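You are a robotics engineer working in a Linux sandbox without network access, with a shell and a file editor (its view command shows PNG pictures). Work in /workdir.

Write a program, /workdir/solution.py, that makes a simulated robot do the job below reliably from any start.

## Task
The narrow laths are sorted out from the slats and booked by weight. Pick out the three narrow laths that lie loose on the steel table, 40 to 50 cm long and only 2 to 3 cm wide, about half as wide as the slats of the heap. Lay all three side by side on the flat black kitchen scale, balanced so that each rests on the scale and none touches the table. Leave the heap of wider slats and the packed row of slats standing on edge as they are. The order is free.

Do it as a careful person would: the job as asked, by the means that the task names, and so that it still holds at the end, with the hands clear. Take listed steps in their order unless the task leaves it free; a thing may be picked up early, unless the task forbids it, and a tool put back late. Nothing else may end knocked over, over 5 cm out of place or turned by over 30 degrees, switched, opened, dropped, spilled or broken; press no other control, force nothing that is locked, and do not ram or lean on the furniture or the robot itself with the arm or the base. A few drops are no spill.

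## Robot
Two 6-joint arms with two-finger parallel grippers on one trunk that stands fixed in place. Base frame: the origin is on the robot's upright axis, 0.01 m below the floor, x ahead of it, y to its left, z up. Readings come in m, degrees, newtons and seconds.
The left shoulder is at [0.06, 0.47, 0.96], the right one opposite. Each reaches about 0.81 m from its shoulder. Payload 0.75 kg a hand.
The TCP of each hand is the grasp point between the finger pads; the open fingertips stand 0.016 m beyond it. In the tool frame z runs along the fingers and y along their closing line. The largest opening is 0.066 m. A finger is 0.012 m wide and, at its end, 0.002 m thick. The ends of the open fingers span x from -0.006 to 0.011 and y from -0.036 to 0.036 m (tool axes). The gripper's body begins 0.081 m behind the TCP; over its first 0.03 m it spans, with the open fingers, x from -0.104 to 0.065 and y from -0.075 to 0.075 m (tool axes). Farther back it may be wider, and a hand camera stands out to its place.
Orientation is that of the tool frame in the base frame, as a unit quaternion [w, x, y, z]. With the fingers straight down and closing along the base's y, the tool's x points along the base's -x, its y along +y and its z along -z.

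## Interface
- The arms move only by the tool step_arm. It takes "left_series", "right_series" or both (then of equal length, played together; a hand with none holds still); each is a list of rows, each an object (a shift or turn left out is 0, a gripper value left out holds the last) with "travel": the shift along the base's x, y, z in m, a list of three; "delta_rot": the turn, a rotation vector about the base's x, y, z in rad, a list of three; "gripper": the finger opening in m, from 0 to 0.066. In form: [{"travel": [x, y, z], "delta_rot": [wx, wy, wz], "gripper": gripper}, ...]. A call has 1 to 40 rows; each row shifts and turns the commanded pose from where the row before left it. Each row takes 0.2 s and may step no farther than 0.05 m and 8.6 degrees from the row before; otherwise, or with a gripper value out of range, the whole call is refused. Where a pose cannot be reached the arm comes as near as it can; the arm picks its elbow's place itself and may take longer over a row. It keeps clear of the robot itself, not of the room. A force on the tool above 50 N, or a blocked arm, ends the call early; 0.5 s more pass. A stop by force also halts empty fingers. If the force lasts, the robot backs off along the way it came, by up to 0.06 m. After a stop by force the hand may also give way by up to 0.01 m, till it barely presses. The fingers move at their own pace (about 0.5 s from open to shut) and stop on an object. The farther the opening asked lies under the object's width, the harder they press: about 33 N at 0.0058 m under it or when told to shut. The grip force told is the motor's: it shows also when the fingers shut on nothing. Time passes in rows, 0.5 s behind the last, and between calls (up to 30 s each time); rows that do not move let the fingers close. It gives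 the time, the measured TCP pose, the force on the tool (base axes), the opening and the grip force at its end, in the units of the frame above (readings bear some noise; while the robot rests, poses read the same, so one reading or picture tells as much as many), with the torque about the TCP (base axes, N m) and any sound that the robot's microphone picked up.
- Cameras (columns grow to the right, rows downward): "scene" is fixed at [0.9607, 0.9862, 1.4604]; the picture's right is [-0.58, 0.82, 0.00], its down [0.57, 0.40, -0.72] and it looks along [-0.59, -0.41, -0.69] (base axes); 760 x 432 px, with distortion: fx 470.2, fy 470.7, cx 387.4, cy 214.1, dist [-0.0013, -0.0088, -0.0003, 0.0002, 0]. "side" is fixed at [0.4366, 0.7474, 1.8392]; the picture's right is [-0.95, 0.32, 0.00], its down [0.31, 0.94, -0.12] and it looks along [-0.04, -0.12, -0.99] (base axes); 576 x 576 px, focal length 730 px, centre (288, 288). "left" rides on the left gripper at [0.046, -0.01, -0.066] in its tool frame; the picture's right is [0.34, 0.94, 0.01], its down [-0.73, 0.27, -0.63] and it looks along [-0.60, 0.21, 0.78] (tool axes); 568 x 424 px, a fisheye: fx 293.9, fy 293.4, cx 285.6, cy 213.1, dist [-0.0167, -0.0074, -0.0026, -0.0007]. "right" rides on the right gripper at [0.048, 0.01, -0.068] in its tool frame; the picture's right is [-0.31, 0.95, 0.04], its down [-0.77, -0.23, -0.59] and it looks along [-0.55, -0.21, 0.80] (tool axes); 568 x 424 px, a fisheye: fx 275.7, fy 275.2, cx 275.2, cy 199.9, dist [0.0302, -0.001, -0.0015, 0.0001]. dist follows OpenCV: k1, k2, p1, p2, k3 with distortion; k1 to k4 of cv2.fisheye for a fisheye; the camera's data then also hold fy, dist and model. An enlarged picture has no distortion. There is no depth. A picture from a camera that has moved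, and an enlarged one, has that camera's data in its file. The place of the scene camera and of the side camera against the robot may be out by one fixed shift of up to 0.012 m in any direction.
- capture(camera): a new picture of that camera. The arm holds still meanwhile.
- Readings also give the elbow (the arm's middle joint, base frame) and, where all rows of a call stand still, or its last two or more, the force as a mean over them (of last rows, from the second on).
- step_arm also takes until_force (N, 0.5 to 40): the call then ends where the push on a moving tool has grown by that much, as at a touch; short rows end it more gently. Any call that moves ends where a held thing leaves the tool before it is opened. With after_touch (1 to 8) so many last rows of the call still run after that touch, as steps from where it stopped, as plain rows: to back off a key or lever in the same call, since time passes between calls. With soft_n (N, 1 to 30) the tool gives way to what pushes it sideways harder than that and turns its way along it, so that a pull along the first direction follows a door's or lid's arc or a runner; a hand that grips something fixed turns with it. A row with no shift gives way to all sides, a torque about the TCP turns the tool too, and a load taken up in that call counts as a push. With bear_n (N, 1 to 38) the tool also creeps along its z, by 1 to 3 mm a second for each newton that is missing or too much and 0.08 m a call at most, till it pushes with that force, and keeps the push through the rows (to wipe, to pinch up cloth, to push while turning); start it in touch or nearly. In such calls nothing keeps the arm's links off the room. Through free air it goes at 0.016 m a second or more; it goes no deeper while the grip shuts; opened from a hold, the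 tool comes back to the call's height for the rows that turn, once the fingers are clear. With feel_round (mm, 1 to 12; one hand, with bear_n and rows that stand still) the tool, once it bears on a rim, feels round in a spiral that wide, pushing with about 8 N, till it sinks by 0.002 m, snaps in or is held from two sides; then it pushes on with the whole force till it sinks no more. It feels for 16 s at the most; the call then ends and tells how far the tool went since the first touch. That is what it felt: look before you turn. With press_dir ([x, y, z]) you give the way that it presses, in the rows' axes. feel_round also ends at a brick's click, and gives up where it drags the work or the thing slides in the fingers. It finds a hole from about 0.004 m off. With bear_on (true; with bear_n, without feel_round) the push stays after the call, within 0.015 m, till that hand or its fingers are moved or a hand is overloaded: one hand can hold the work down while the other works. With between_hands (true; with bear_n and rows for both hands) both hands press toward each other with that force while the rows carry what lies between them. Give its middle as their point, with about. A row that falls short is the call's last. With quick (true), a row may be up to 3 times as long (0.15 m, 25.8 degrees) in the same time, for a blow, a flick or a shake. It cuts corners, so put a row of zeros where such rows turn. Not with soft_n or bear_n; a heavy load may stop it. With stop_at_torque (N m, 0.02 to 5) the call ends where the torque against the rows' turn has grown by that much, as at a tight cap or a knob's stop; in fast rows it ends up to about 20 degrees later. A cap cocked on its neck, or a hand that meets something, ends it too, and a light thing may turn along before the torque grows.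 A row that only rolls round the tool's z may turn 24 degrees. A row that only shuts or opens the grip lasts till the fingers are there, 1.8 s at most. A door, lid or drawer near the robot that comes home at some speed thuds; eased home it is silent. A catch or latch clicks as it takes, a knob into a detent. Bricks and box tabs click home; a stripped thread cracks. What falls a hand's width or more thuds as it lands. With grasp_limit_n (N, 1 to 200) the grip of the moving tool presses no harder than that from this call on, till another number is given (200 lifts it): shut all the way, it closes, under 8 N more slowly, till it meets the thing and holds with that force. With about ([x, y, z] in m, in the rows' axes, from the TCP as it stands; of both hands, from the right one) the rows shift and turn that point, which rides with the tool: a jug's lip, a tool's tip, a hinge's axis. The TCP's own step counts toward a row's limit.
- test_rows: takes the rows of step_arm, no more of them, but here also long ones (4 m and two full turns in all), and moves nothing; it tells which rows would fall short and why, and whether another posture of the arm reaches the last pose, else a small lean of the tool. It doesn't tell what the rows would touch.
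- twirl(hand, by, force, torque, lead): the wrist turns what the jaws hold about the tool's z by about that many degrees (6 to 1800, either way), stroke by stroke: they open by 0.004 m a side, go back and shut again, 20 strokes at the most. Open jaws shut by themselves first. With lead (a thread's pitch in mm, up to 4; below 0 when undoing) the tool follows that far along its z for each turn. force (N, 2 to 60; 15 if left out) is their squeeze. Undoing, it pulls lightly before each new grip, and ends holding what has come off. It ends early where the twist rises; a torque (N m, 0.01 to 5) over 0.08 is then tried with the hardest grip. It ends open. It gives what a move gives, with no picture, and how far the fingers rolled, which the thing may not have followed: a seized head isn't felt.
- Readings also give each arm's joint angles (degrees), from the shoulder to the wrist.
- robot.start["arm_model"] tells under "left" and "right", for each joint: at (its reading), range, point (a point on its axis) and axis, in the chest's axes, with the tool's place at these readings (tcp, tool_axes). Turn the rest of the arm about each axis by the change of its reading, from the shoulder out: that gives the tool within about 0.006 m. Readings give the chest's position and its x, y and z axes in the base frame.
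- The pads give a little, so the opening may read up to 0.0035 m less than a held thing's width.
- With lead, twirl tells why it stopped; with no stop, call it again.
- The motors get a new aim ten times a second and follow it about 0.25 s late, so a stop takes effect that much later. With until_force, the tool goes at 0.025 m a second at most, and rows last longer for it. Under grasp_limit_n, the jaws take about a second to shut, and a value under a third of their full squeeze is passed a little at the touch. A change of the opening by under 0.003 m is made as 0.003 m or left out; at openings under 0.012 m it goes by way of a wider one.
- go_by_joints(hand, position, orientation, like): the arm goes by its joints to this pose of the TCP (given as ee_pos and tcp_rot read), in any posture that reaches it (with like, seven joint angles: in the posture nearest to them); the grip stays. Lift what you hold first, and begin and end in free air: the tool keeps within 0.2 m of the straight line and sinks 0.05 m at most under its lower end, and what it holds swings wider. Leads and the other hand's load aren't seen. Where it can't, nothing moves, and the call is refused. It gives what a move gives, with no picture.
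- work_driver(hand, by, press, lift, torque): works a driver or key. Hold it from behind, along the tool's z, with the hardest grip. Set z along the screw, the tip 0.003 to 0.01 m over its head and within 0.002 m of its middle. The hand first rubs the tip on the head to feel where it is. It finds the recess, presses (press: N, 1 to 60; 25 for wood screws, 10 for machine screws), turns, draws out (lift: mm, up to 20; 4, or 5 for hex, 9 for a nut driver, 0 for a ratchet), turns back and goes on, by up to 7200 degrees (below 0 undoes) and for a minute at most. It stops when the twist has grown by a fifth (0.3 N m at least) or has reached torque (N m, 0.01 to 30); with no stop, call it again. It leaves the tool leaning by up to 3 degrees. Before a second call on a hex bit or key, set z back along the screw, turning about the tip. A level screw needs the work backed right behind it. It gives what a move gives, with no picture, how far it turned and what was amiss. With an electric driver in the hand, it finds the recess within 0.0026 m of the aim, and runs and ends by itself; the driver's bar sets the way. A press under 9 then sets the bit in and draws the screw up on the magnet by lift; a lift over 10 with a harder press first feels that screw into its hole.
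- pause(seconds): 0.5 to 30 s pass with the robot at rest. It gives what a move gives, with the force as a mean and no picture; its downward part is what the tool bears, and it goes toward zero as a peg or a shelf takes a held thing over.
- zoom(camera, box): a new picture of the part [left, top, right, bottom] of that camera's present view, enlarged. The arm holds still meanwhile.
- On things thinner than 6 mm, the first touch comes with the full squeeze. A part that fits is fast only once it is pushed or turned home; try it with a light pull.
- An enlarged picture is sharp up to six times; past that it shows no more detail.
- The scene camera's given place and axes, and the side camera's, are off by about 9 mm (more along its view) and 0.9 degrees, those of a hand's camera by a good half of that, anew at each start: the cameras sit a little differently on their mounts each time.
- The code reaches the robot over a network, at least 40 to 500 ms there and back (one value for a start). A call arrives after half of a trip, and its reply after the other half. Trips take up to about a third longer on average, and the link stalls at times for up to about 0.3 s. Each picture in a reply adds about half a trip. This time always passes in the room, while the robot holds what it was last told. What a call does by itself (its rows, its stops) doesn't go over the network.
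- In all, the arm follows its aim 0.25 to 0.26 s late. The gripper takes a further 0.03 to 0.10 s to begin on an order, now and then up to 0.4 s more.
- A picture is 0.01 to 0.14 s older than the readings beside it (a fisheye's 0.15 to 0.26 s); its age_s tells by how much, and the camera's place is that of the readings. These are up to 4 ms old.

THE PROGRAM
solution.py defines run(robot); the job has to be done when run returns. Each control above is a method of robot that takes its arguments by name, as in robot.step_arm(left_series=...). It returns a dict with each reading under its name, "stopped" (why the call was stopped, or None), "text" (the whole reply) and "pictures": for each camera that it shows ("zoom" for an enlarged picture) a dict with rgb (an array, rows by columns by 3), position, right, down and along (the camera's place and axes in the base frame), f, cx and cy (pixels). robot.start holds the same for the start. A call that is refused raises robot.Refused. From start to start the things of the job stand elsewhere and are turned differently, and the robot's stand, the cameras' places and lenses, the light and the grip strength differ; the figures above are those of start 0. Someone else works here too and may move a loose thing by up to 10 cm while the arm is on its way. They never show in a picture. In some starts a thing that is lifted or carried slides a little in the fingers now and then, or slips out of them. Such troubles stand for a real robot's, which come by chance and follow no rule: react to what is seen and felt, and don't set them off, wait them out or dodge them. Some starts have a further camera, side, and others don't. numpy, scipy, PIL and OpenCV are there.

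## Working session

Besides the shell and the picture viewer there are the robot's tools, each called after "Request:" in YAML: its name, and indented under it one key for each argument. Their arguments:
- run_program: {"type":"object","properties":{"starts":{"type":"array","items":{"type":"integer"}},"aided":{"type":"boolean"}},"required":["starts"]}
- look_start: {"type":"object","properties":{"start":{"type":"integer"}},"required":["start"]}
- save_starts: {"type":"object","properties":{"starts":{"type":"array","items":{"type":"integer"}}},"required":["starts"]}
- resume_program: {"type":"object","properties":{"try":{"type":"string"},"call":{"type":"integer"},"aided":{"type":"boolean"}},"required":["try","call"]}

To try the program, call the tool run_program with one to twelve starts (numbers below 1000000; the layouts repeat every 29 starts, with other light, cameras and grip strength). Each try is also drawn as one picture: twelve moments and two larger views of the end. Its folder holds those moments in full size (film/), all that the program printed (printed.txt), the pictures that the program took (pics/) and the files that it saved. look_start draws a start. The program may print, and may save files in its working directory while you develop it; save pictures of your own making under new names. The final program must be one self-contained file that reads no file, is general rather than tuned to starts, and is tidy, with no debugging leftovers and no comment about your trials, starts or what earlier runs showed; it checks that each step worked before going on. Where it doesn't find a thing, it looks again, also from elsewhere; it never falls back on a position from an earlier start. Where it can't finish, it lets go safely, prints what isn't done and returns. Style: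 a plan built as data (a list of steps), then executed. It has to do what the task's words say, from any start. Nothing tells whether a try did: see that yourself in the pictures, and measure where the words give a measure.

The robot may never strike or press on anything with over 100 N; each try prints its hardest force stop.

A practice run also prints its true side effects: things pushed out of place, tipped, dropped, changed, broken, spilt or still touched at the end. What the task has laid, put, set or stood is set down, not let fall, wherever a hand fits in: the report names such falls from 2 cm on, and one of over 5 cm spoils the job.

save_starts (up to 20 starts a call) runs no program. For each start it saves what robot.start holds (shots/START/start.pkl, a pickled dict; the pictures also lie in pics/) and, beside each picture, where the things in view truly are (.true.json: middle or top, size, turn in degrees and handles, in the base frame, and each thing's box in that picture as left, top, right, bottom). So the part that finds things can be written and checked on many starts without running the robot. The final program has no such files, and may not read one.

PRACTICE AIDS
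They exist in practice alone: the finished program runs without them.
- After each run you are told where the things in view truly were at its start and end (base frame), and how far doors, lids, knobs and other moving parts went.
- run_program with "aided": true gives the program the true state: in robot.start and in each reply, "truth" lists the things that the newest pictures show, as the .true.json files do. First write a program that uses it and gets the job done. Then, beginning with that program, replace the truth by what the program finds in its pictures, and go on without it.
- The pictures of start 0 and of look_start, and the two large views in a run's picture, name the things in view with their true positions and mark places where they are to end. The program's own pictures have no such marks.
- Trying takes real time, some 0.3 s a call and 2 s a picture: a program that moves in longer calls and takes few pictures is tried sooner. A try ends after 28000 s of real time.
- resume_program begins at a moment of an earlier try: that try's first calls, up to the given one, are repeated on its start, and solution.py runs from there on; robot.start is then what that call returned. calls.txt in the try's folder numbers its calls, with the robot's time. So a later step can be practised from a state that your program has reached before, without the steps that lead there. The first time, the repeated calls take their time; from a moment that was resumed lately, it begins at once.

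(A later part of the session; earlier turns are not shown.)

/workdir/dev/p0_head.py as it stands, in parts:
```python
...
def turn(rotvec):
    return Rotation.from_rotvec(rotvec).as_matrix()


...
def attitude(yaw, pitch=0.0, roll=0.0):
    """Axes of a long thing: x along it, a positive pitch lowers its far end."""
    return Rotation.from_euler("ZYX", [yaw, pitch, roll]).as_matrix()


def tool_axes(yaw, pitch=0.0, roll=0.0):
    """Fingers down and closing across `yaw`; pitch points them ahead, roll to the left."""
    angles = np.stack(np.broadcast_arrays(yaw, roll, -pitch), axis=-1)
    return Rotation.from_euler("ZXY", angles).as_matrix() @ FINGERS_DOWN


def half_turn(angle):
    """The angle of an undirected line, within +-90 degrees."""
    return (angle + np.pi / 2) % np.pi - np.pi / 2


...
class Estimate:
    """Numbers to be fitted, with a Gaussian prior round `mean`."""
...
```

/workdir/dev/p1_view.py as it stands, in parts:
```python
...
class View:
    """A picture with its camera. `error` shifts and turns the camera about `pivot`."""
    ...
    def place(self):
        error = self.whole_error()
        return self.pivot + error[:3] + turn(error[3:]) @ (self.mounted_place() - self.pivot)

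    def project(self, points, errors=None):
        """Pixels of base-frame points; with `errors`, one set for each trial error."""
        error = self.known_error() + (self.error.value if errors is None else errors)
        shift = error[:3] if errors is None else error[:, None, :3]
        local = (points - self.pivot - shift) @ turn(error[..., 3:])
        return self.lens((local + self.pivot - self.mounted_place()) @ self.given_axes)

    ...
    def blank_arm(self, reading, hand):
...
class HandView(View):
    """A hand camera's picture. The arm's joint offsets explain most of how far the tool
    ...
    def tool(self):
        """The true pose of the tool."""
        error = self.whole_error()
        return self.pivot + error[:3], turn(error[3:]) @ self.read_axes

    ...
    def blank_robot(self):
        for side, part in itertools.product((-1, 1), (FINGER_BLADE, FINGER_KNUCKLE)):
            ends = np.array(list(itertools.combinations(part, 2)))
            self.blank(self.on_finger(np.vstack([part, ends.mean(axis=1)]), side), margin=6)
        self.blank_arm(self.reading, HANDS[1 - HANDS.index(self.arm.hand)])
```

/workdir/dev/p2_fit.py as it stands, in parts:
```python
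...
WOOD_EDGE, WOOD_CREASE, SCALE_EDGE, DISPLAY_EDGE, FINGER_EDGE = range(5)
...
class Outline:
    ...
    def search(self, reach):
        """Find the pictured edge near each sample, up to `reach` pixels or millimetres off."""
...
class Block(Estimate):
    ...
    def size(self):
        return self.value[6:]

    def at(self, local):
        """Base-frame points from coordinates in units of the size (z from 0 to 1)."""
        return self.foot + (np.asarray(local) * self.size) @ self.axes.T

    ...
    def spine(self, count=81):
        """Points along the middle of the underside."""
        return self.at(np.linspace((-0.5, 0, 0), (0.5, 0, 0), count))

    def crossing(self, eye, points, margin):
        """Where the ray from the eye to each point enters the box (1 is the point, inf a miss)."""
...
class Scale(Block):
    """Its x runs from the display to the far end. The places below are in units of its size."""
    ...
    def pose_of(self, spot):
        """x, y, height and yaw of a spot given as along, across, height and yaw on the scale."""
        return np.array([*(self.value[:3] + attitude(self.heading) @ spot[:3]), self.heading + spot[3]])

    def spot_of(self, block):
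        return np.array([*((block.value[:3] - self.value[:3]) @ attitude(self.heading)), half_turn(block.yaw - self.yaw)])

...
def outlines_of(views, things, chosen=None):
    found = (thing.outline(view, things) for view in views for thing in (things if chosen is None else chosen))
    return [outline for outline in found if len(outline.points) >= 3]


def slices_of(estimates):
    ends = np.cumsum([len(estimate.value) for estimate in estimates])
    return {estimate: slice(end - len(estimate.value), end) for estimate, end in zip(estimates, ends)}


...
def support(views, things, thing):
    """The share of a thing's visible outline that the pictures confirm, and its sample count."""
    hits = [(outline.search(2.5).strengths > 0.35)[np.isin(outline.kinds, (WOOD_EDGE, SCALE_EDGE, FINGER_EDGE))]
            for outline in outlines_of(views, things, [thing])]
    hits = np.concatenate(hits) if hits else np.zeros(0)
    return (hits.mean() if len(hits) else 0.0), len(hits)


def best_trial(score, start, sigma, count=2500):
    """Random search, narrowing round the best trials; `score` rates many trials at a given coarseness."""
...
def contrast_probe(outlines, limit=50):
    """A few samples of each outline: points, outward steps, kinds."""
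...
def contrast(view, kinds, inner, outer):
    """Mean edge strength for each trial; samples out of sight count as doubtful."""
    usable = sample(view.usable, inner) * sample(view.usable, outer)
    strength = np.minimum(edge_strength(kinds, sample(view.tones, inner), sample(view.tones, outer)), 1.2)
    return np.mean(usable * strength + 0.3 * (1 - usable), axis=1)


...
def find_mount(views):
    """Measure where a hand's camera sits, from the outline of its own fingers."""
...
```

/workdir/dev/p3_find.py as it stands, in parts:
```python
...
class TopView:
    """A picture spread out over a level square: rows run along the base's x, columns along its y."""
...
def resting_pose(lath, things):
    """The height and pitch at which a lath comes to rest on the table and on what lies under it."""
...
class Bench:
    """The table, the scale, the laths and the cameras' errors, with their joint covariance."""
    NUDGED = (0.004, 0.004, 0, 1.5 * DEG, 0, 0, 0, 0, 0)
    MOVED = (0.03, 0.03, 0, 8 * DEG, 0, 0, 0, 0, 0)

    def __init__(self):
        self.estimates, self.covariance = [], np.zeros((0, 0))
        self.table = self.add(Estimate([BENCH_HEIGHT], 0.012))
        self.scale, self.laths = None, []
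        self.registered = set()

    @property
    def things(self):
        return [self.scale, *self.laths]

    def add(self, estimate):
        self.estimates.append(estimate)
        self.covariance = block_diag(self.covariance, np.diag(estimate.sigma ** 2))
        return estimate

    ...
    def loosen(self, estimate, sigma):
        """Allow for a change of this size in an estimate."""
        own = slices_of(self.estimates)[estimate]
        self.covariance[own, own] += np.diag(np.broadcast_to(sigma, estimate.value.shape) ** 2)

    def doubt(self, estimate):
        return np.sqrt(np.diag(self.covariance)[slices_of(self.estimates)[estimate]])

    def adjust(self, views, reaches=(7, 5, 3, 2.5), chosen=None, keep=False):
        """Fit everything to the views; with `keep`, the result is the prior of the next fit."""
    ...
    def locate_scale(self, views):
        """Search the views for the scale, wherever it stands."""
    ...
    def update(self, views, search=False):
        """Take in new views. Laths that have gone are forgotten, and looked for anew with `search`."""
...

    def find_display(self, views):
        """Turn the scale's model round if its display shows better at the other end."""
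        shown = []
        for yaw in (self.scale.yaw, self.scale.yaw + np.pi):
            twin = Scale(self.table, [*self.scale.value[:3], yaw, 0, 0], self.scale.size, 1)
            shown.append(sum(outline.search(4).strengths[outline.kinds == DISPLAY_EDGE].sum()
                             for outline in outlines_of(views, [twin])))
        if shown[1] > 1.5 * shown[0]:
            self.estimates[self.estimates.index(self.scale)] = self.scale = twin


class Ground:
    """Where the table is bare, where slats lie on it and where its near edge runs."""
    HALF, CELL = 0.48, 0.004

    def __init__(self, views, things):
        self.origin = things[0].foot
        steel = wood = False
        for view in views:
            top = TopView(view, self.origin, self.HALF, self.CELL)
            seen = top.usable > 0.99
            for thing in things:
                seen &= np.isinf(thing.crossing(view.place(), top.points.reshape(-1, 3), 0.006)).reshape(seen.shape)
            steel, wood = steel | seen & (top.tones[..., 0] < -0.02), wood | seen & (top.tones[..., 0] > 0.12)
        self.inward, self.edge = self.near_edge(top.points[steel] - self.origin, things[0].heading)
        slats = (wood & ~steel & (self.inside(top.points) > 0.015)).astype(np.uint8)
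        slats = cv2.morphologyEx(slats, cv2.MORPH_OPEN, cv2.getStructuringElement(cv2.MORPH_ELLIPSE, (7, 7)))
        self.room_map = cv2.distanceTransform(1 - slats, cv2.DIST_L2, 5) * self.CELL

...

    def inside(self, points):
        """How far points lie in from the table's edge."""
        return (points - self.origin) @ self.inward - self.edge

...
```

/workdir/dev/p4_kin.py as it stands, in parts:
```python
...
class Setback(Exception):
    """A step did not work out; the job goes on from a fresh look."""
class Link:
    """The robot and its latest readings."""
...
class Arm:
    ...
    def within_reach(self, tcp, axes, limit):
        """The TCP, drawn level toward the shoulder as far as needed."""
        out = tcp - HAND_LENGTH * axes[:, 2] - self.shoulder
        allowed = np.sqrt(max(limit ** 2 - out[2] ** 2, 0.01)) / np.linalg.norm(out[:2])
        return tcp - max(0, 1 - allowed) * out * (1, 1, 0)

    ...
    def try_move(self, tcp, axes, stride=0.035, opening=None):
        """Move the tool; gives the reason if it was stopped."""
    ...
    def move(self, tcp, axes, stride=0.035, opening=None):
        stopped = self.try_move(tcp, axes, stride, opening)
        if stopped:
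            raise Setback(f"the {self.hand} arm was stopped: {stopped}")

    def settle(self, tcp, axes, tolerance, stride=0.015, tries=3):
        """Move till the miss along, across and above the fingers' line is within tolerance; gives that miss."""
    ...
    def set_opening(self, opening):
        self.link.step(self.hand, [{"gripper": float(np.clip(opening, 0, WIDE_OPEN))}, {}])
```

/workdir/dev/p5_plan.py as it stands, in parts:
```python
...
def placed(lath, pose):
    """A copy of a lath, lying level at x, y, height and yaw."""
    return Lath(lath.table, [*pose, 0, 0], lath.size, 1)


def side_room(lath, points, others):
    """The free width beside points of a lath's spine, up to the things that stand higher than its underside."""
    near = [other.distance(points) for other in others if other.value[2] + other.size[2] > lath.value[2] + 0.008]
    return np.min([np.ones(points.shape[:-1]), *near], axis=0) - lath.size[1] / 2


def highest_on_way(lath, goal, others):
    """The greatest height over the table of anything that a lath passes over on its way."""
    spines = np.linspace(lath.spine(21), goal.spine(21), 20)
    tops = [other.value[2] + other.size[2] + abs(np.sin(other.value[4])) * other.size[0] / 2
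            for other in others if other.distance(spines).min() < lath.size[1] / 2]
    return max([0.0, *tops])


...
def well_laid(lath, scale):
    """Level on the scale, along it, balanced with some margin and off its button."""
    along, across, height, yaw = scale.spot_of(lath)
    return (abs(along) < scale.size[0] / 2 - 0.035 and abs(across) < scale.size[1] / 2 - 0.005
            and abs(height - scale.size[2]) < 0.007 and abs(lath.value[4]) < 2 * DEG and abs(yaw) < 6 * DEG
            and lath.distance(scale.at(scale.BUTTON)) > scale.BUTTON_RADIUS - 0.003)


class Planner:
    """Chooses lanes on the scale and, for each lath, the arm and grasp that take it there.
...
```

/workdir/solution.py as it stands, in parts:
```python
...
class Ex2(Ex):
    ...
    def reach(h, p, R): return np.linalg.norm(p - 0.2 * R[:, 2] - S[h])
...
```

```bash
cd /workdir/dev; python - <<'E'
s=open('p3_find.py').read()
a=s.index("        steel = wood = False"); b=s.index("    def inside(self")
s=s[:a]+'''        shown = steel = wood = False
        for view in views:
            top = TopView(view, self.origin, self.HALF, self.CELL)
            seen, warmth = top.usable > 0.99, top.tones[..., 0]
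            for thing in things:
                seen &= np.isinf(thing.crossing(view.place(), top.points.reshape(-1, 3), 0.006)).reshape(seen.shape)
            shown, steel, wood = shown | seen, steel | seen & (warmth < -0.02), wood | seen & (warmth > 0.12)
        shown &= np.abs((top.points - self.origin) @ things[0].axes[:, 1]) < 0.25
        self.inward, self.edge = self.near_edge(top.points[shown] - self.origin, steel[shown], things[0].heading)
        slats = (wood & ~steel & (self.inside(top.points) > 0.015)).astype(np.uint8)
        slats = cv2.morphologyEx(slats, cv2.MORPH_OPEN, cv2.getStructuringElement(cv2.MORPH_ELLIPSE, (7, 7)))
        self.room_map = cv2.distanceTransform(1 - slats, cv2.DIST_L2, 5) * self.CELL

    @staticmethod
    def near_edge(points, steel, heading):
        """The line before the scale that best parts steel from the rest: its inward normal and offset."""
        marks, found = np.arange(0, 0.45, 0.004), []
        for yaw in heading + np.arange(-40, 41, 2) * DEG:
            inward = attitude(yaw)[:, 0]
            total = np.cumsum(np.histogram(np.maximum(-points @ inward, 0), marks, weights=steel - 0.5)[0])
            found.append((total.max(), inward, -marks[1 + np.argmax(total)]))
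        return max(found, key=lambda edge: edge[0])[1:]

'''+s[b:]
a=s.index("    def find_display"); b=s.index("\n\nclass Ground")
s=s[:a]+'''    def find_display(self, views):
        """Turn the scale's model round if its display shows better at the other end."""
        shown = []
        for yaw in (self.scale.yaw, self.scale.yaw + np.pi):
            twin = Scale(self.table, [*self.scale.value[:3], yaw, 0, 0], self.scale.size, 1)
            shown.append(sum(outline.search(4).strengths[outline.kinds == DISPLAY_EDGE].sum()
                             for outline in outlines_of(views, [twin])))
        if shown[1] > 1.5 * shown[0]:
            self.scale.value[3] += np.pi
            self.scale.mean[3] += np.pi
'''+s[b:]
s=s.replace("        self.registered = set()\n","")
open('p3_find.py','w').write(s)
E
cat > p6_job.py <<'E'


# ---------------------------------------------------------------- looking

class Eyes:
    """Takes the pictures and keeps the cameras' calibration."""

    def __init__(self, link, bench):
        self.link, self.bench = link, bench
        self.fixed = {name: View(picture, bench.add(Estimate(np.zeros(6), [0.009] * 3 + [0.7 * DEG] * 3)))
                      for name, picture in link.reading["pictures"].items() if name not in HANDS}
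        self.finger_views = {hand: [] for hand in HANDS}
        self.registered = set()

    def hand_view(self, arm):
        self.link.reading = self.link.robot.pause(seconds=0.5)
        picture = self.link.robot.capture(camera=arm.hand)["pictures"][arm.hand]
        finger_views = self.finger_views[arm.hand]
        if len(finger_views) < 4 and arm.opening > WIDE_OPEN - 0.005:
            finger_views.append(HandView(picture, self.link.reading, arm))
            find_mount(finger_views)
        return HandView(picture, self.link.reading, arm)

    def fixed_views(self):
        """The fixed cameras' views, enlarged round the scale once that is known."""
        views, robot = [], self.link.robot
        for name, whole in self.fixed.items():
            if self.bench.scale is None:
                picture = robot.capture(camera=name)["pictures"][name]
            else:
                corners = whole.project(self.bench.scale.foot + BALL[BALL[:, 2] == 0] * 0.4)
                box = np.clip([corners.min(axis=0), corners.max(axis=0)], 0, whole.usable.shape[::-1])
                picture = robot.zoom(camera=name, box=box.astype(int).ravel().tolist())["pictures"]["zoom"]
            views.append(View(picture, whole.error))
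            for hand in HANDS:
                views[-1].blank_arm(self.link.reading, hand)
        return views

    def register(self, views):
        """Give cameras that are new to the bench their rough place."""
        cameras = [view.arm.hand if isinstance(view, HandView) else view.error for view in views]
        for camera, view in zip(cameras, views):
            if camera not in self.registered:
                sigma = [0.02, 0.02, 0.01] + [3 * DEG] * 3 if camera in HANDS else 1.3 * view.error.sigma
                register(view, self.bench.things, sigma)
        self.registered.update(cameras)

    def look(self, arm, fixed=True):
        """Bring the bench and the arm's true pose up to date."""
        view = self.hand_view(arm)
        view.blank_robot()
        self.take_in(view, self.fixed_views() if fixed else [])

    def take_in(self, view, fixed_views):
        self.bench.loosen(view.arm.offsets, 0.1 * DEG)
        self.bench.update([view] + fixed_views)
        view.arm.seen_error = view.error.value

    def look_at_held(self, arm, lath):
        """The same with a lath in the hand, which may have tipped or slid between the fingers."""
        view = self.hand_view(arm)
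        view.blank_robot()
        view.error.value = arm.seen_error.copy()
        outlines = outlines_of([view], [lath])
        if outlines:
            tcp, axes = view.tool()
            pivot, level = tcp + 0.008 * axes[:, 2], lath.axes
            points, steps, kinds = contrast_probe(outlines, 80)

            def score(slips, coarseness):
                moved = pivot + (slips[:, None, :3] + (points - pivot) @ level @ turn(-slips[:, 3:])) @ level.T
                step = 0.5 * coarseness * steps
                return contrast(view, kinds, view.project(moved - step), view.project(moved + step))

            slip = best_trial(score, np.zeros(6), np.array([1e-4, 0.001, 0.003, 1 * DEG, 4 * DEG, 0.7 * DEG]), 1500)
            lath.set_pose(pivot + level @ (slip[:3] + turn(slip[3:]) @ level.T @ (lath.foot - pivot)), level @ turn(slip[3:]))
        self.bench.loosen(lath, Bench.CARRIED)
        self.take_in(view, self.fixed_views())


# ---------------------------------------------------------------- the job

class Job:
    """Each action of the plan is a method that checks its own result and raises Setback if it failed."""
    ROUNDS = 14
    TRAVEL_HEIGHT = 0.24
    CARRY_CLEARANCE = 0.02

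    def __init__(self, robot):
        self.link, self.bench = Link(robot), Bench()
        self.arms = {hand: Arm(self.link, hand) for hand in HANDS}
        for arm in self.arms.values():
            self.bench.add(arm.offsets)
        self.eyes = Eyes(self.link, self.bench)
        self.ground, self.failed = None, []
        self.hold = None  # The held lath's foot and axes, in tool axes.
        self.origin = None  # Where the held lath lay.

    def run(self):
        for _ in range(self.ROUNDS):
            self.execute([Step("survey")])
            if not self.undone():
                break
            self.execute(self.plan())
        self.execute([Step("rest")])
        print("Not done: " + "; ".join(self.undone()) if self.undone() else "The three laths lie side by side on the scale.")

    def plan(self):
        if self.ground is None:
            return []
        hands = [hand for hand in HANDS if hand in self.eyes.registered]
        return [Step(action, move) for move in Planner(self.bench, self.ground, hands, self.failed).moves()
                for action in MOVE_ACTIONS]

    def execute(self, steps):
        for step in steps:
            try:
                getattr(self, step.action)(*([] if step.move is None else [self.arms[step.move.grasp.hand], step.move]))
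            except Setback as setback:
                print(f"Setback at {step.action}: {setback}")
                if step.move is not None:
                    self.recover(self.arms[step.move.grasp.hand], step.move)
                return

    def undone(self):
        scale, laths = self.bench.scale, self.bench.laths
        if scale is None:
            return ["the scale was not found"]
        counts = {"not found": LATH_COUNT - len(laths), "not laid on the scale": sum(not well_laid(lath, scale) for lath in laths)}
        return [f"{count} of the laths {what}" for what, count in counts.items() if count]

    # Moving about

    def travel(self, arm, tcp, axes):
        """Take the open hand to a pose; a long way leads over everything on the table."""
        start, facing = arm.pose()
        height = self.bench.table.value[0] + self.TRAVEL_HEIGHT
        if np.linalg.norm(tcp - start) > 0.06:
            for point, turned in ((start, facing), (tcp, axes)):
                if point[2] < height - 0.02:
                    arm.move(arm.within_reach(np.array([*point[:2], height]), turned, EASY_REACH), turned, opening=WIDE_OPEN)
        arm.move(arm.within_reach(tcp, axes, FULL_REACH), axes, opening=WIDE_OPEN)

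    def park(self, arm):
        home = arm.shoulder + (0.24, 0, 0.18)
        if np.linalg.norm(arm.pose()[0] - home) > 0.05:
            self.travel(arm, home, FINGERS_DOWN)

    def make_way_for(self, arm):
        for other in self.arms.values():
            if other is not arm:
                self.park(other)

    def rest(self):
        self.make_way_for(None)

    def lookout(self, arm, target):
        """The steepest pose within reach from which the target shows between the fingers, or None."""
        side = np.sign(arm.shoulder[1])
        inward = -np.sign((arm.shoulder - target) @ attitude(self.bench.scale.heading)[:, 1])
        for lean, swing in sorted(itertools.product(range(0, 31, 5), range(0, 31, 10)), key=lambda pair: 2 * pair[0] ** 2 + pair[1] ** 2):
            frame = attitude(self.bench.scale.heading + inward * swing * DEG, 0, inward * lean * DEG)
            tcp, axes = target + frame @ (-0.28, -0.05 * side, 0.29), frame @ tool_axes(0, -5 * DEG)
            if arm.reach(tcp, axes) < EASY_REACH:
                return tcp, axes
        return None

    # Finding things

    def search_scale(self):
        views = self.eyes.fixed_views()
        for arm, yaw in itertools.product(self.arms.values(), (0, -40 * DEG, 40 * DEG)):
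            if self.bench.locate_scale(views):
                return
            self.make_way_for(arm)
            self.travel(arm, arm.shoulder + attitude(yaw) @ (0.3, 0, 0.18), tool_axes(yaw))
            views = [self.eyes.hand_view(arm)]
            views[0].blank_robot()
        if not self.bench.locate_scale(views):
            raise Setback("no camera shows the scale")

    def survey(self):
        """Look over both sides of the scale, and farther round it while laths are missing."""
        bench, hand_views = self.bench, []
        if bench.scale is None:
            self.rest()
            self.search_scale()
        for targets in ([(0, 0.075), (0, -0.08)], [(0, 0), (-0.08, 0.2), (-0.08, -0.2)]):
            new_views = []
            for arm, target in itertools.product(self.arms.values(), targets):
                pose = self.lookout(arm, bench.scale.foot + attitude(bench.scale.heading) @ (*target, 0))
                if pose:
                    self.make_way_for(arm)
                    self.travel(arm, *pose)
                    new_views.append(self.eyes.hand_view(arm))
            for view in new_views:
                view.blank_robot()
            self.rest()
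            hand_views += new_views
            views = hand_views + self.eyes.fixed_views()
            self.eyes.register(views)
            for thing in bench.things:
                bench.loosen(thing, Bench.NUDGED)
            if self.ground is None:
                bench.adjust(views)
                bench.find_display(views)
            bench.update(views, search=True)
            if len(bench.laths) == LATH_COUNT:
                break
        if hand_views:
            self.ground = Ground(hand_views, bench.things)

    def require(self, lath):
        if lath not in self.bench.laths:
            raise Setback("the lath is not where it was expected")

    # Picking up

    def others(self, lath):
        return [thing for thing in self.bench.things if thing is not lath]

    def grasp_pose(self, move):
        """The TCP, axes and opening with which the fingers stand on either side of the lath."""
        lath, grasp = move.lath, move.grasp
        point = lath.foot - grasp.back * lath.axes[:, 0]
        opening = lath.size[1] + np.clip(side_room(lath, point, self.others(lath)) - 0.008, 0.009, 0.024)
        axes = tool_axes(lath.yaw, grasp.pitch - lath.value[4], grasp.roll)
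        corners = np.array([(np.add(tip, (0, opening / 2, 0))) * (1, side, 1) for tip in (TIP_NEAR, TIP_FAR) for side in (-1, 1)])
        return point + (0.003 - (corners @ axes[2]).min()) * UP, axes, opening

    def hover(self, arm, move):
        self.require(move.lath)
        self.make_way_for(arm)
        tcp, axes, _ = self.grasp_pose(move)
        self.travel(arm, tcp + 0.08 * UP, axes)
        self.bench.loosen(move.lath, Bench.NUDGED)
        self.eyes.look(arm)
        if len(self.bench.laths) < self.planned_for:
            raise Setback("a lath has been moved")
        tcp, axes, _ = self.grasp_pose(move)
        if arm.reach(tcp, axes) > FULL_REACH + 0.012:
            raise Setback("the lath is out of reach for this grasp")

    def straddle(self, arm, move):
        tcp, axes, opening = self.grasp_pose(move)
        above = (move.lath.size[2] + 0.008) * UP
        arm.move(tcp + above + 0.012 * UP, axes, 0.02, opening)
        self.bench.loosen(move.lath, Bench.NUDGED)
        self.eyes.look(arm, fixed=False)
        self.require(move.lath)
        tcp, axes, opening = self.grasp_pose(move)
        arm.settle(tcp + above, axes, (0.015, max(0.0015, (opening - move.lath.size[1]) / 7), 0.01))
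        miss = arm.settle(tcp, axes, (0.02, 0.008, 0.003), 0.01, tries=2)
        if miss[2] > 0.007:
            self.failed.append(move)
            raise Setback("the fingers did not get down beside the lath")

    def grip(self, arm, move):
        lath = move.lath
        arm.set_opening(0)
        if abs(arm.opening - lath.size[1]) > 0.006:
            self.failed.append(move)
            raise Setback(f"the fingers closed to {arm.opening:.3f} m, which is not the lath's width")
        tcp, axes = arm.pose()
        along, foot = lath.axes[:, 0] @ axes * (1, 0, 1), (lath.foot - tcp) @ axes * (1, 0, 1)
        along /= np.linalg.norm(along)
        self.hold = foot, np.array([along, (0, 1, 0), np.cross(along, (0, 1, 0))]).T
        self.origin = placed(lath, lath.value[:4])

    # Carrying and laying down

    def check_held(self, arm, lath):
        if arm.opening < lath.size[1] - 0.008:
            raise Setback("the lath slipped out of the fingers")

    def follow_held(self, arm, lath):
        tcp, axes = arm.pose()
        lath.set_pose(tcp + axes @ self.hold[0], axes @ self.hold[1])

    def measure_held(self, arm, lath):
        self.follow_held(arm, lath)
        self.eyes.look_at_held(arm, lath)
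        self.check_held(arm, lath)
        self.require(lath)
        tcp, axes = arm.pose()
        self.hold = (lath.foot - tcp) @ axes, axes.T @ lath.axes

    def holding_pose(self, move, there, height):
        """The tool's pose that holds the lath level over a place, its lowest edge so high over the table."""
        roll = move.grasp.roll
        axes = attitude(there.yaw, 0, roll) @ self.hold[1].T
        edge_up = abs(np.sin(roll)) * there.size[1] / 2
        return np.array([*there.value[:2], self.bench.table.value[0] + height + edge_up]) - axes @ self.hold[0], axes

    def goal(self, move):
        return placed(move.lath, self.bench.scale.pose_of(move.spot))

    def lift(self, arm, move):
        lath = move.lath
        for _ in range(3):
            highest = highest_on_way(self.origin, self.goal(move), self.others(lath))
            arm.settle(*self.holding_pose(move, self.origin, highest + self.CARRY_CLEARANCE), (0.02, 0.01, 0.006), 0.012, tries=2)
            self.measure_held(arm, lath)
            if not highest or lath.spine()[:, 2].min() - self.bench.table.value[0] > highest + 0.006:
                return
        self.failed.append(move)
        raise Setback("the lath hangs too low in this grasp")

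    def carry(self, arm, move):
        lath = move.lath
        height = highest_on_way(self.origin, self.goal(move), self.others(lath)) + self.CARRY_CLEARANCE
        for _ in range(4):
            arm.move(*self.holding_pose(move, self.goal(move), height), 0.018)
            self.measure_held(arm, lath)
            goal = self.goal(move)
            if side_room(goal, goal.spine(), self.others(lath)).min() < 0.003:
                raise Setback("the place is no longer free")
            if np.all(np.abs((lath.spine() - goal.spine()) @ goal.axes)[:, :2] < (0.02, 0.012)):
                return
        self.failed.append(move)
        raise Setback("the lath could not be brought over its place")

    def lower(self, arm, move):
        self.set_down(arm, move, self.goal(move))

    def set_down(self, arm, move, there):
        arm.settle(*self.holding_pose(move, there, there.value[2] + 0.008), (0.012, 0.0015, 0.008), 0.008)
        miss = arm.settle(*self.holding_pose(move, there, there.value[2] - 0.002), (0.015, 0.004, 0.004), 0.006, tries=2)
        self.check_held(arm, move.lath)
        if miss[2] > 0.012:
            raise Setback("the lath met something above its place")

    def release(self, arm, move):
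        lath = move.lath
        self.let_go(arm, lath)
        self.eyes.look(arm)
        self.require(lath)
        if np.any(np.abs(self.bench.scale.spot_of(lath) - move.spot) > (0.03, 0.012, 0.008, 5 * DEG)):
            raise Setback("the lath did not come to lie in its place")

    def let_go(self, arm, lath):
        """Open just enough, and draw the fingers up."""
        if self.hold is not None and lath in self.bench.laths:
            self.follow_held(arm, lath)
            height, pitch = resting_pose(lath, self.bench.things)
            lath.set_pose(np.array([*lath.value[:2], self.bench.table.value[0] + height]), attitude(lath.yaw, pitch))
            self.bench.reset(lath, Bench.LAID)
        self.hold = None
        if arm.opening < lath.size[1] + 0.006 or self.link.reading[arm.hand + "_grasp_force"] > 5:
            arm.set_opening(arm.opening + 0.008)
        tcp, axes = arm.pose()
        arm.try_move(tcp + 0.03 * UP, axes, 0.008)
        arm.try_move(tcp + 0.08 * UP, axes, 0.02)
        arm.set_opening(WIDE_OPEN)

    def recover(self, arm, move):
        """Put back a lath that is still in the hand, and take the hand up."""
        if self.hold is not None:
            try:
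                self.check_held(arm, move.lath)
                self.follow_held(arm, move.lath)
                height = highest_on_way(move.lath, self.origin, self.others(move.lath)) + self.CARRY_CLEARANCE
                for there in (move.lath, self.origin):
                    arm.move(*self.holding_pose(move, there, height), 0.015)
                self.set_down(arm, move, self.origin)
            except Setback as setback:
                print(f"Not put back: {setback}")
        if self.hold is not None or arm.pose()[0][2] < self.bench.table.value[0] + 0.08:
            self.let_go(arm, move.lath)


def run(robot):
    Job(robot).run()
E
python - <<'E'
s=open('p6_job.py').read()
s=s.replace("        if len(self.bench.laths) < self.planned_for:\n            raise Setback(\"a lath has been moved\")\n","        self.require(move.lath)\n")
open('p6_job.py','w').write(s)
s=open('p2_fit.py').read()
s=s.replace('''    def at(self, local):''','''    def set_pose(self, foot, axes):
        self.value[:6] = self.mean[:6] = *(foot - self.table.value[0] * UP), *Rotation.from_matrix(axes).as_euler("ZYX")

    def at(self, local):''')
open('p2_fit.py','w').write(s)
s=open('p3_find.py').read()
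s=s.replace('''    MOVED = (0.03, 0.03, 0, 8 * DEG, 0, 0, 0, 0, 0)
''','''    MOVED = (0.03, 0.03, 0, 8 * DEG, 0, 0, 0, 0, 0)
    CARRIED = (0.006, 0.006, 0.006, 2 * DEG, 2 * DEG, 1.5 * DEG, 0, 0, 0)
    LAID = (0.006, 0.006, 0.001, 2 * DEG, 0.4 * DEG, 1 * DEG)
''')
s=s.replace('''    def doubt(self''','''    def reset(self, block, sigma):
        """Start a thing's pose afresh, with this doubt."""
        pose = np.arange(6) + slices_of(self.estimates)[block].start
        self.covariance[pose], self.covariance[:, pose] = 0, 0
        self.covariance[pose, pose] = np.square(sigma)

    def doubt(self''')
open('p3_find.py','w').write(s)
E
cat > debug.py <<'E'


# ---- development wrapper
import pickle, time, traceback
np.set_printoptions(precision=4, suppress=True, linewidth=250)
class Recorder:
    def __init__(s, robot):
        s.robot, s.Refused, s.log = robot, robot.Refused, []
        s.start = dict(robot.start); s.truth = {}
        if NO_SIDE(robot.start): s.start['pictures'] = {k: v for k, v in s.start['pictures'].items() if k != 'side'}; print('NO SIDE')
        s.note('start', {}, s.start)
    def note(s, name, kw, r):
        r2 = dict(r)
        if r.get('truth'):
            r2['truth'] = [t for t in r['truth'] if t['name'] in ('narrow lath', 'kitchen scale')]
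            for t in r2['truth']: s.truth[tuple(t['size'])] = t
        r2['pictures'] = {k: {**v, 'rgb': cv2.imencode('.png', np.asarray(v['rgb']))[1]} for k, v in r.get('pictures', {}).items()} if not getattr(s.robot, 'replay', 0) else {}
        s.log.append((name, kw, r2))
    def __getattr__(s, name):
        def call(**kw):
            r = getattr(s.robot, name)(**kw); s.note(name, kw, r)
            if r.get('stopped'): print('   STOPPED', r['stopped'], '|', r['text'][-300:].replace('\n', ' '))
            if name == 'step_arm':
                h = list(kw)[0].split('_')[0]; s.fmax = max(getattr(s.__dict__, 'get')('fmax', 0), np.linalg.norm(r[h + '_force']))
                if 'sound' in r and r['sound']: print('   SOUND', r['sound'])
            return r
        return call
def true_spots(rec):
    T = list(rec.truth.values()); sc = [t for t in T if t['name'] == 'kitchen scale']
    if not sc: return None, []
    sc = sc[0]; yaw = half_turn((sc['yaw'] + 90) * DEG); o = np.array([*sc['centre'][:2], sc['foot_top_z'][0]])
    return sc, [(t, np.array([*((np.array(t['centre']) - o - t['size'][2] / 2 * UP) @ attitude(yaw)), half_turn(t['yaw'] * DEG - yaw)])) for t in T if t['name'] == 'narrow lath']
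def fmt(sp): return '(%4.0f %4.0f %3.0f %5.1f)' % (*(np.array(sp[:3]) * 1000), sp[3] / DEG)
def lname(size): return 'C' if size[0] > 0.46 else 'A' if size[1] < 0.025 else 'B'
def wrap(name):
    f = getattr(Job, name)
    def g(self, *a):
        rec = self.link.robot; rec.fmax = 0; t0 = time.process_time()
        try: f(self, *a)
        finally:
            b = self.bench; sc, T = true_spots(rec)
            line = '%-8s #%3d t%5.0f cpu%.1f F%2.0f' % (name, len(rec.log) - 1, self.link.reading['time_s'], time.process_time() - t0, rec.fmax)
            if a:
                tcp, ax = a[0].pose(); line += ' %s r%.3f z%3.0f w%4.1f' % (a[0].hand[0], a[0].reach(tcp, ax), (tcp[2] - b.table.value[0]) * 1000, a[0].opening * 1000)
            if sc: line += ' tab%+.0f' % ((b.table.value[0] - sc['foot_top_z'][0]) * 1000)
            for l in ([a[1].lath] if a else b.laths):
                line += ('' if a else '\n    ') + ' %s %s p%4.1f r%4.1f %s' % (lname(l.size), fmt(b.scale.spot_of(l)), l.value[4] / DEG, l.value[5] / DEG, (l.size * 1000).round(1))
                for t, sp in T:
                    if lname(t['size']) == lname(l.size): line += ' TRUE %s tilt %s' % (fmt(sp), t['tilt'])
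            print(line)
    setattr(Job, name, g)
for n in MOVE_ACTIONS + ('survey', 'recover'): wrap(n)
_moves = Planner.moves
def moves(self):
    M = _moves(self)
    for m in M: print('  PLAN %s %s d%.2f p%2d r%3d %s' % (lname(m.lath.size), m.grasp.hand, m.grasp.back, round(m.grasp.pitch / DEG), round(m.grasp.roll / DEG), fmt(m.spot)))
    return M
Planner.moves = moves
_conf = Bench.confirmed
def confirmed(self, views, thing):
    ok = _conf(self, views, thing)
    if not ok: print('   GONE', 'scale' if thing is self.scale else lname(thing.size), [(round(float(a), 2), n) for a, n in (support([v], self.things, thing) for v in views)])
    return ok
Bench.confirmed = confirmed
_run = run
def run(robot):
    import io, contextlib
    rec = None; out = io.StringIO()
    try:
        with contextlib.redirect_stdout(out):
            rec = Recorder(robot)
            _run(rec)
    except Exception: out.write(traceback.format_exc())
    finally:
        txt = out.getvalue()
        if getattr(robot, 'replay', 0): print(txt)
        else:
            open('trace.txt', 'w').write(txt); pickle.dump(rec.log, open('rec.pkl', 'wb'))
            print('\n'.join(l[:150] for l in txt.split('\n') if l.startswith(('Setback', 'Not ', 'The ', 'NO SIDE')) or 'Error' in l))
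E
cat > build.py <<'E'
import glob,sys
src=''.join(open(f).read() for f in sorted(glob.glob('/workdir/dev/p[0-9]_*.py')))
mode=sys.argv[1] if len(sys.argv)>1 else 'debug'
if mode!='final':
    src+='\nNO_SIDE = '+{'debug':'lambda st: False','noside':'lambda st: True','mix':"lambda st: int(st['pictures']['scene']['f']*10)%2==0"}[mode]+'\n'+open('/workdir/dev/debug.py').read()
    for f in sys.argv[2:]: src+=open(f).read()
open('/workdir/solution.py','w').write(src); compile(src,'s','exec'); print(len(src.split('\n')),'lines')
E
python build.py; python -m pyflakes ../solution.py 2>&1 | head; df -h /workdir | tail -1
```

```text
1595 lines
python3.13: No module named pyflakes
/dev/vda        252G  1.9G   80G   3% /
```

Request:
run_program:
  starts: [1]
  aided: true

```text
start 1: the program ran to its end; ended at 236 s after 172 calls; force stops 0; side effects: heap c2u was pushed out of place; picture: runs/006_start1/film.png
truly, at the start (base frame, m): narrow lath middle [0.562, 0.292, 0.782], turned -10.0 degrees; kitchen scale middle [0.585, 0.144, 0.781], turned -94.0 degrees; narrow lath middle [0.536, 0.01, 0.783], turned 0.0 degrees; narrow lath middle [0.536, -0.051, 0.78], turned -1.0 degrees; short wooden slat middle [0.406, 0.81, 0.898], turned 11.0 degrees; short wide slat middle [0.422, 0.757, 0.885], turned 11.0 degrees; stacked slat middle [0.489, 0.764, 0.849], turned -1.0 degrees; stacked slat middle [0.495, 0.783, 0.849], turned -1.0 degrees; stacked slat middle [0.498, 0.706, 0.849], turned -1.0 degrees; stacked slat middle [0.5, 0.686, 0.849], turned -1.0 degrees; stacked slat middle [0.493, 0.666, 0.849], turned -1.0 degrees; stacked slat middle [0.514, 0.724, 0.85], turned -1.0 degrees; stacked slat middle [0.519, 0.744, 0.85],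 turned -1.0 degrees; stacked slat middle [0.515, 0.803, 0.849], turned -1.0 degrees; stacked slat middle [0.486, 0.88, 0.85], turned -1.0 degrees; stacked slat middle [0.506, 0.841, 0.85], turned -1.0 degrees
truly, at the end (base frame, m): narrow lath middle [0.584, 0.211, 0.8], turned -4.0 degrees; kitchen scale middle [0.585, 0.144, 0.781], turned -94.0 degrees; narrow lath middle [0.589, 0.175, 0.801], turned -5.0 degrees; narrow lath middle [0.588, 0.128, 0.798], turned -4.0 degrees; stacked slat middle [0.461, 0.47, 0.85], turned -1.0 degrees; stacked slat middle [0.474, 0.509, 0.85], turned -1.0 degrees; stacked slat middle [0.475, 0.43, 0.851], turned -1.0 degrees; stacked slat middle [0.48, 0.449, 0.85], turned -1.0 degrees; stacked slat middle [0.489, 0.489, 0.85], turned -1.0 degrees; stacked slat middle [0.484, 0.529, 0.85], turned -1.0 degrees; stacked slat middle [0.487, 0.548, 0.85], turned -1.0 degrees; stacked slat middle [0.484, 0.568, 0.85], turned -1.0 degrees; stacked slat middle [0.499, 0.41, 0.85], turned -1.0 degrees; stacked slat middle [0.509, 0.606, 0.85], turned -1.0 degrees; stacked slat middle [0.521, 0.586, 0.849], turned -1.0 degrees; stacked slat middle [0.479, 0.469, 0.798], turned -1.0 degrees
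truly, parts that move: kitchen scale tare button slides from 0 (shut) to 2 (open) mm: -0 at the start, -0 to -0 on the way, -0 at the end
.2 [496.9  27.3  16.6] TRUE ( -94 -154  -0   3.0) tilt 0
hover    # 96 t  137 cpu0.3 F24 l r0.564 z 88 w66.0 tab+3 C ( -98 -154  -0   2.3) p-0.1 r 0.3 [496.9  27.4  16.5] TRUE ( -94 -154  -0   3.0) tilt 0
straddle #102 t  146 cpu0.1 F19 l r0.558 z 20 w51.0 tab+3 C ( -98 -156  -0   2.0) p-0.1 r 0.3 [496.8  27.4  16.5] TRUE ( -94 -154  -0   3.0) tilt 0
grip     #103 t  148 cpu0.0 F10 l r0.558 z 21 w27.5 tab+3 C ( -98 -156  -0   2.0) p-0.1 r 0.3 [496.8  27.4  16.5] TRUE ( -93 -155   1   3.0) tilt 1
lift     #109 t  153 cpu0.3 F11 l r0.563 z 56 w27.4 tab+3 C ( -97 -153  35   3.0) p-0.2 r-0.5 [496.9  27.4  16.6] TRUE ( -94 -152  35   3.0) tilt 0
carry    #114 t  159 cpu0.3 F26 l r0.534 z 66 w27.4 tab+2 C (   2  -20  45   0.3) p 0.1 r-3.0 [497.   27.4  16.5] TRUE (   5  -20  43   1.0) tilt 4
lower    #116 t  164 cpu0.0 F 8 l r0.526 z 41 w27.4 tab+2 C (   2  -20  45   0.3) p 0.1 r-3.0 [497.   27.4  16.5] TRUE (   4  -16  19   0.0) tilt 4
release  #124 t  172 cpu0.3 F 9 l r0.541 z119 w66.0 tab+3 C (   5  -16  18  -0.2) p-0.1 r 0.3 [496.8  27.4  16.5] TRUE (   4  -16  18   0.0) tilt 0
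hover    #131 t  181 cpu0.3 F24 l r0.498 z105 w66.0 tab+3 A ( -34  146   1  -6.6) p-0.5 r-0.8 [403.6  20.8  20.4] TRUE ( -33  146  -0  -6.0) tilt 0
straddle #136 t  188 cpu0.1 F 8 l r0.487 z 20 w45.0 tab+3 A ( -36  141   1  -6.5) p-0.5 r-1.3 [403.9  21.1  20.2] TRUE ( -33  146  -0  -6.0) tilt 0
grip     #137 t  190 cpu0.0 F 5 l r0.487 z 20 w21.2 tab+3 A ( -36  141   1  -6.5) p-0.5 r-1.3 [403.9  21.1  20.2] TRUE ( -33  145  -0  -6.0) tilt 0
lift     #142 t  193 cpu0.3 F11 l r0.491 z 55 w21.2 tab+3 A ( -35  145  34  -6.7) p 0.8 r 0.5 [403.8  21.1  20.2] TRUE ( -35  145  30  -7.0) tilt 1
carry    #147 t  198 cpu0.3 F24 l r0.544 z 46 w21.2 tab+3 A ( -15   66  18   0.1) p-1.5 r 2.2 [403.8  21.2  20.2] TRUE ( -11   68  28   0.0) tilt 1
lower    #150 t  204 cpu0.0 F25 l r0.551 z 45 w21.2 tab+3 A ( -15   66  18   0.1) p-1.5 r 2.2 [403.8  21.2  20.2] TRUE (  -6   68  26   0.0) tilt 3
release  #158 t  212 cpu0.3 F 9 l r0.564 z134 w66.0 tab+3 A (  -8   67  19  -0.7) p-0.3 r 0.6 [403.7  21.3  20.1] TRUE (  -6   67  18   0.0) tilt 0
survey   #172 t  235 cpu0.7 F25 tab+3
     B (   1   32  19  -1.1) p-0.4 r 1.0 [401.9  27.6  21.2] TRUE (   2   31  18  -1.0) tilt 0
     C (   5  -16  18  -0.0) p-0.2 r 0.5 [497.6  27.5  16.5] TRUE (   4  -16  18   0.0) tilt 0
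     A (  -7   67  19  -0.7) p-0.3 r 1.1 [403.8  21.4  20.1] TRUE (  -6   67  18   0.0) tilt 0
The three laths lie side by side on the scale.
```

```bash
cd /workdir; cat runs/006_start1/trace.txt | head -60; ls runs/006_start1; du -sh runs/006_start1; wc -l dev/p*.py
```

```text
calls.txt
film
film.png
pics
printed.txt
solution.py
34M	runs/006_start1
   91 dev/p0_head.py
  127 dev/p1_view.py
  344 dev/p2_fit.py
  272 dev/p3_find.py
  136 dev/p4_kin.py
  171 dev/p5_plan.py
  372 dev/p6_job.py
 1513 totalcat: runs/006_start1/trace.txt: No such file or directory
```

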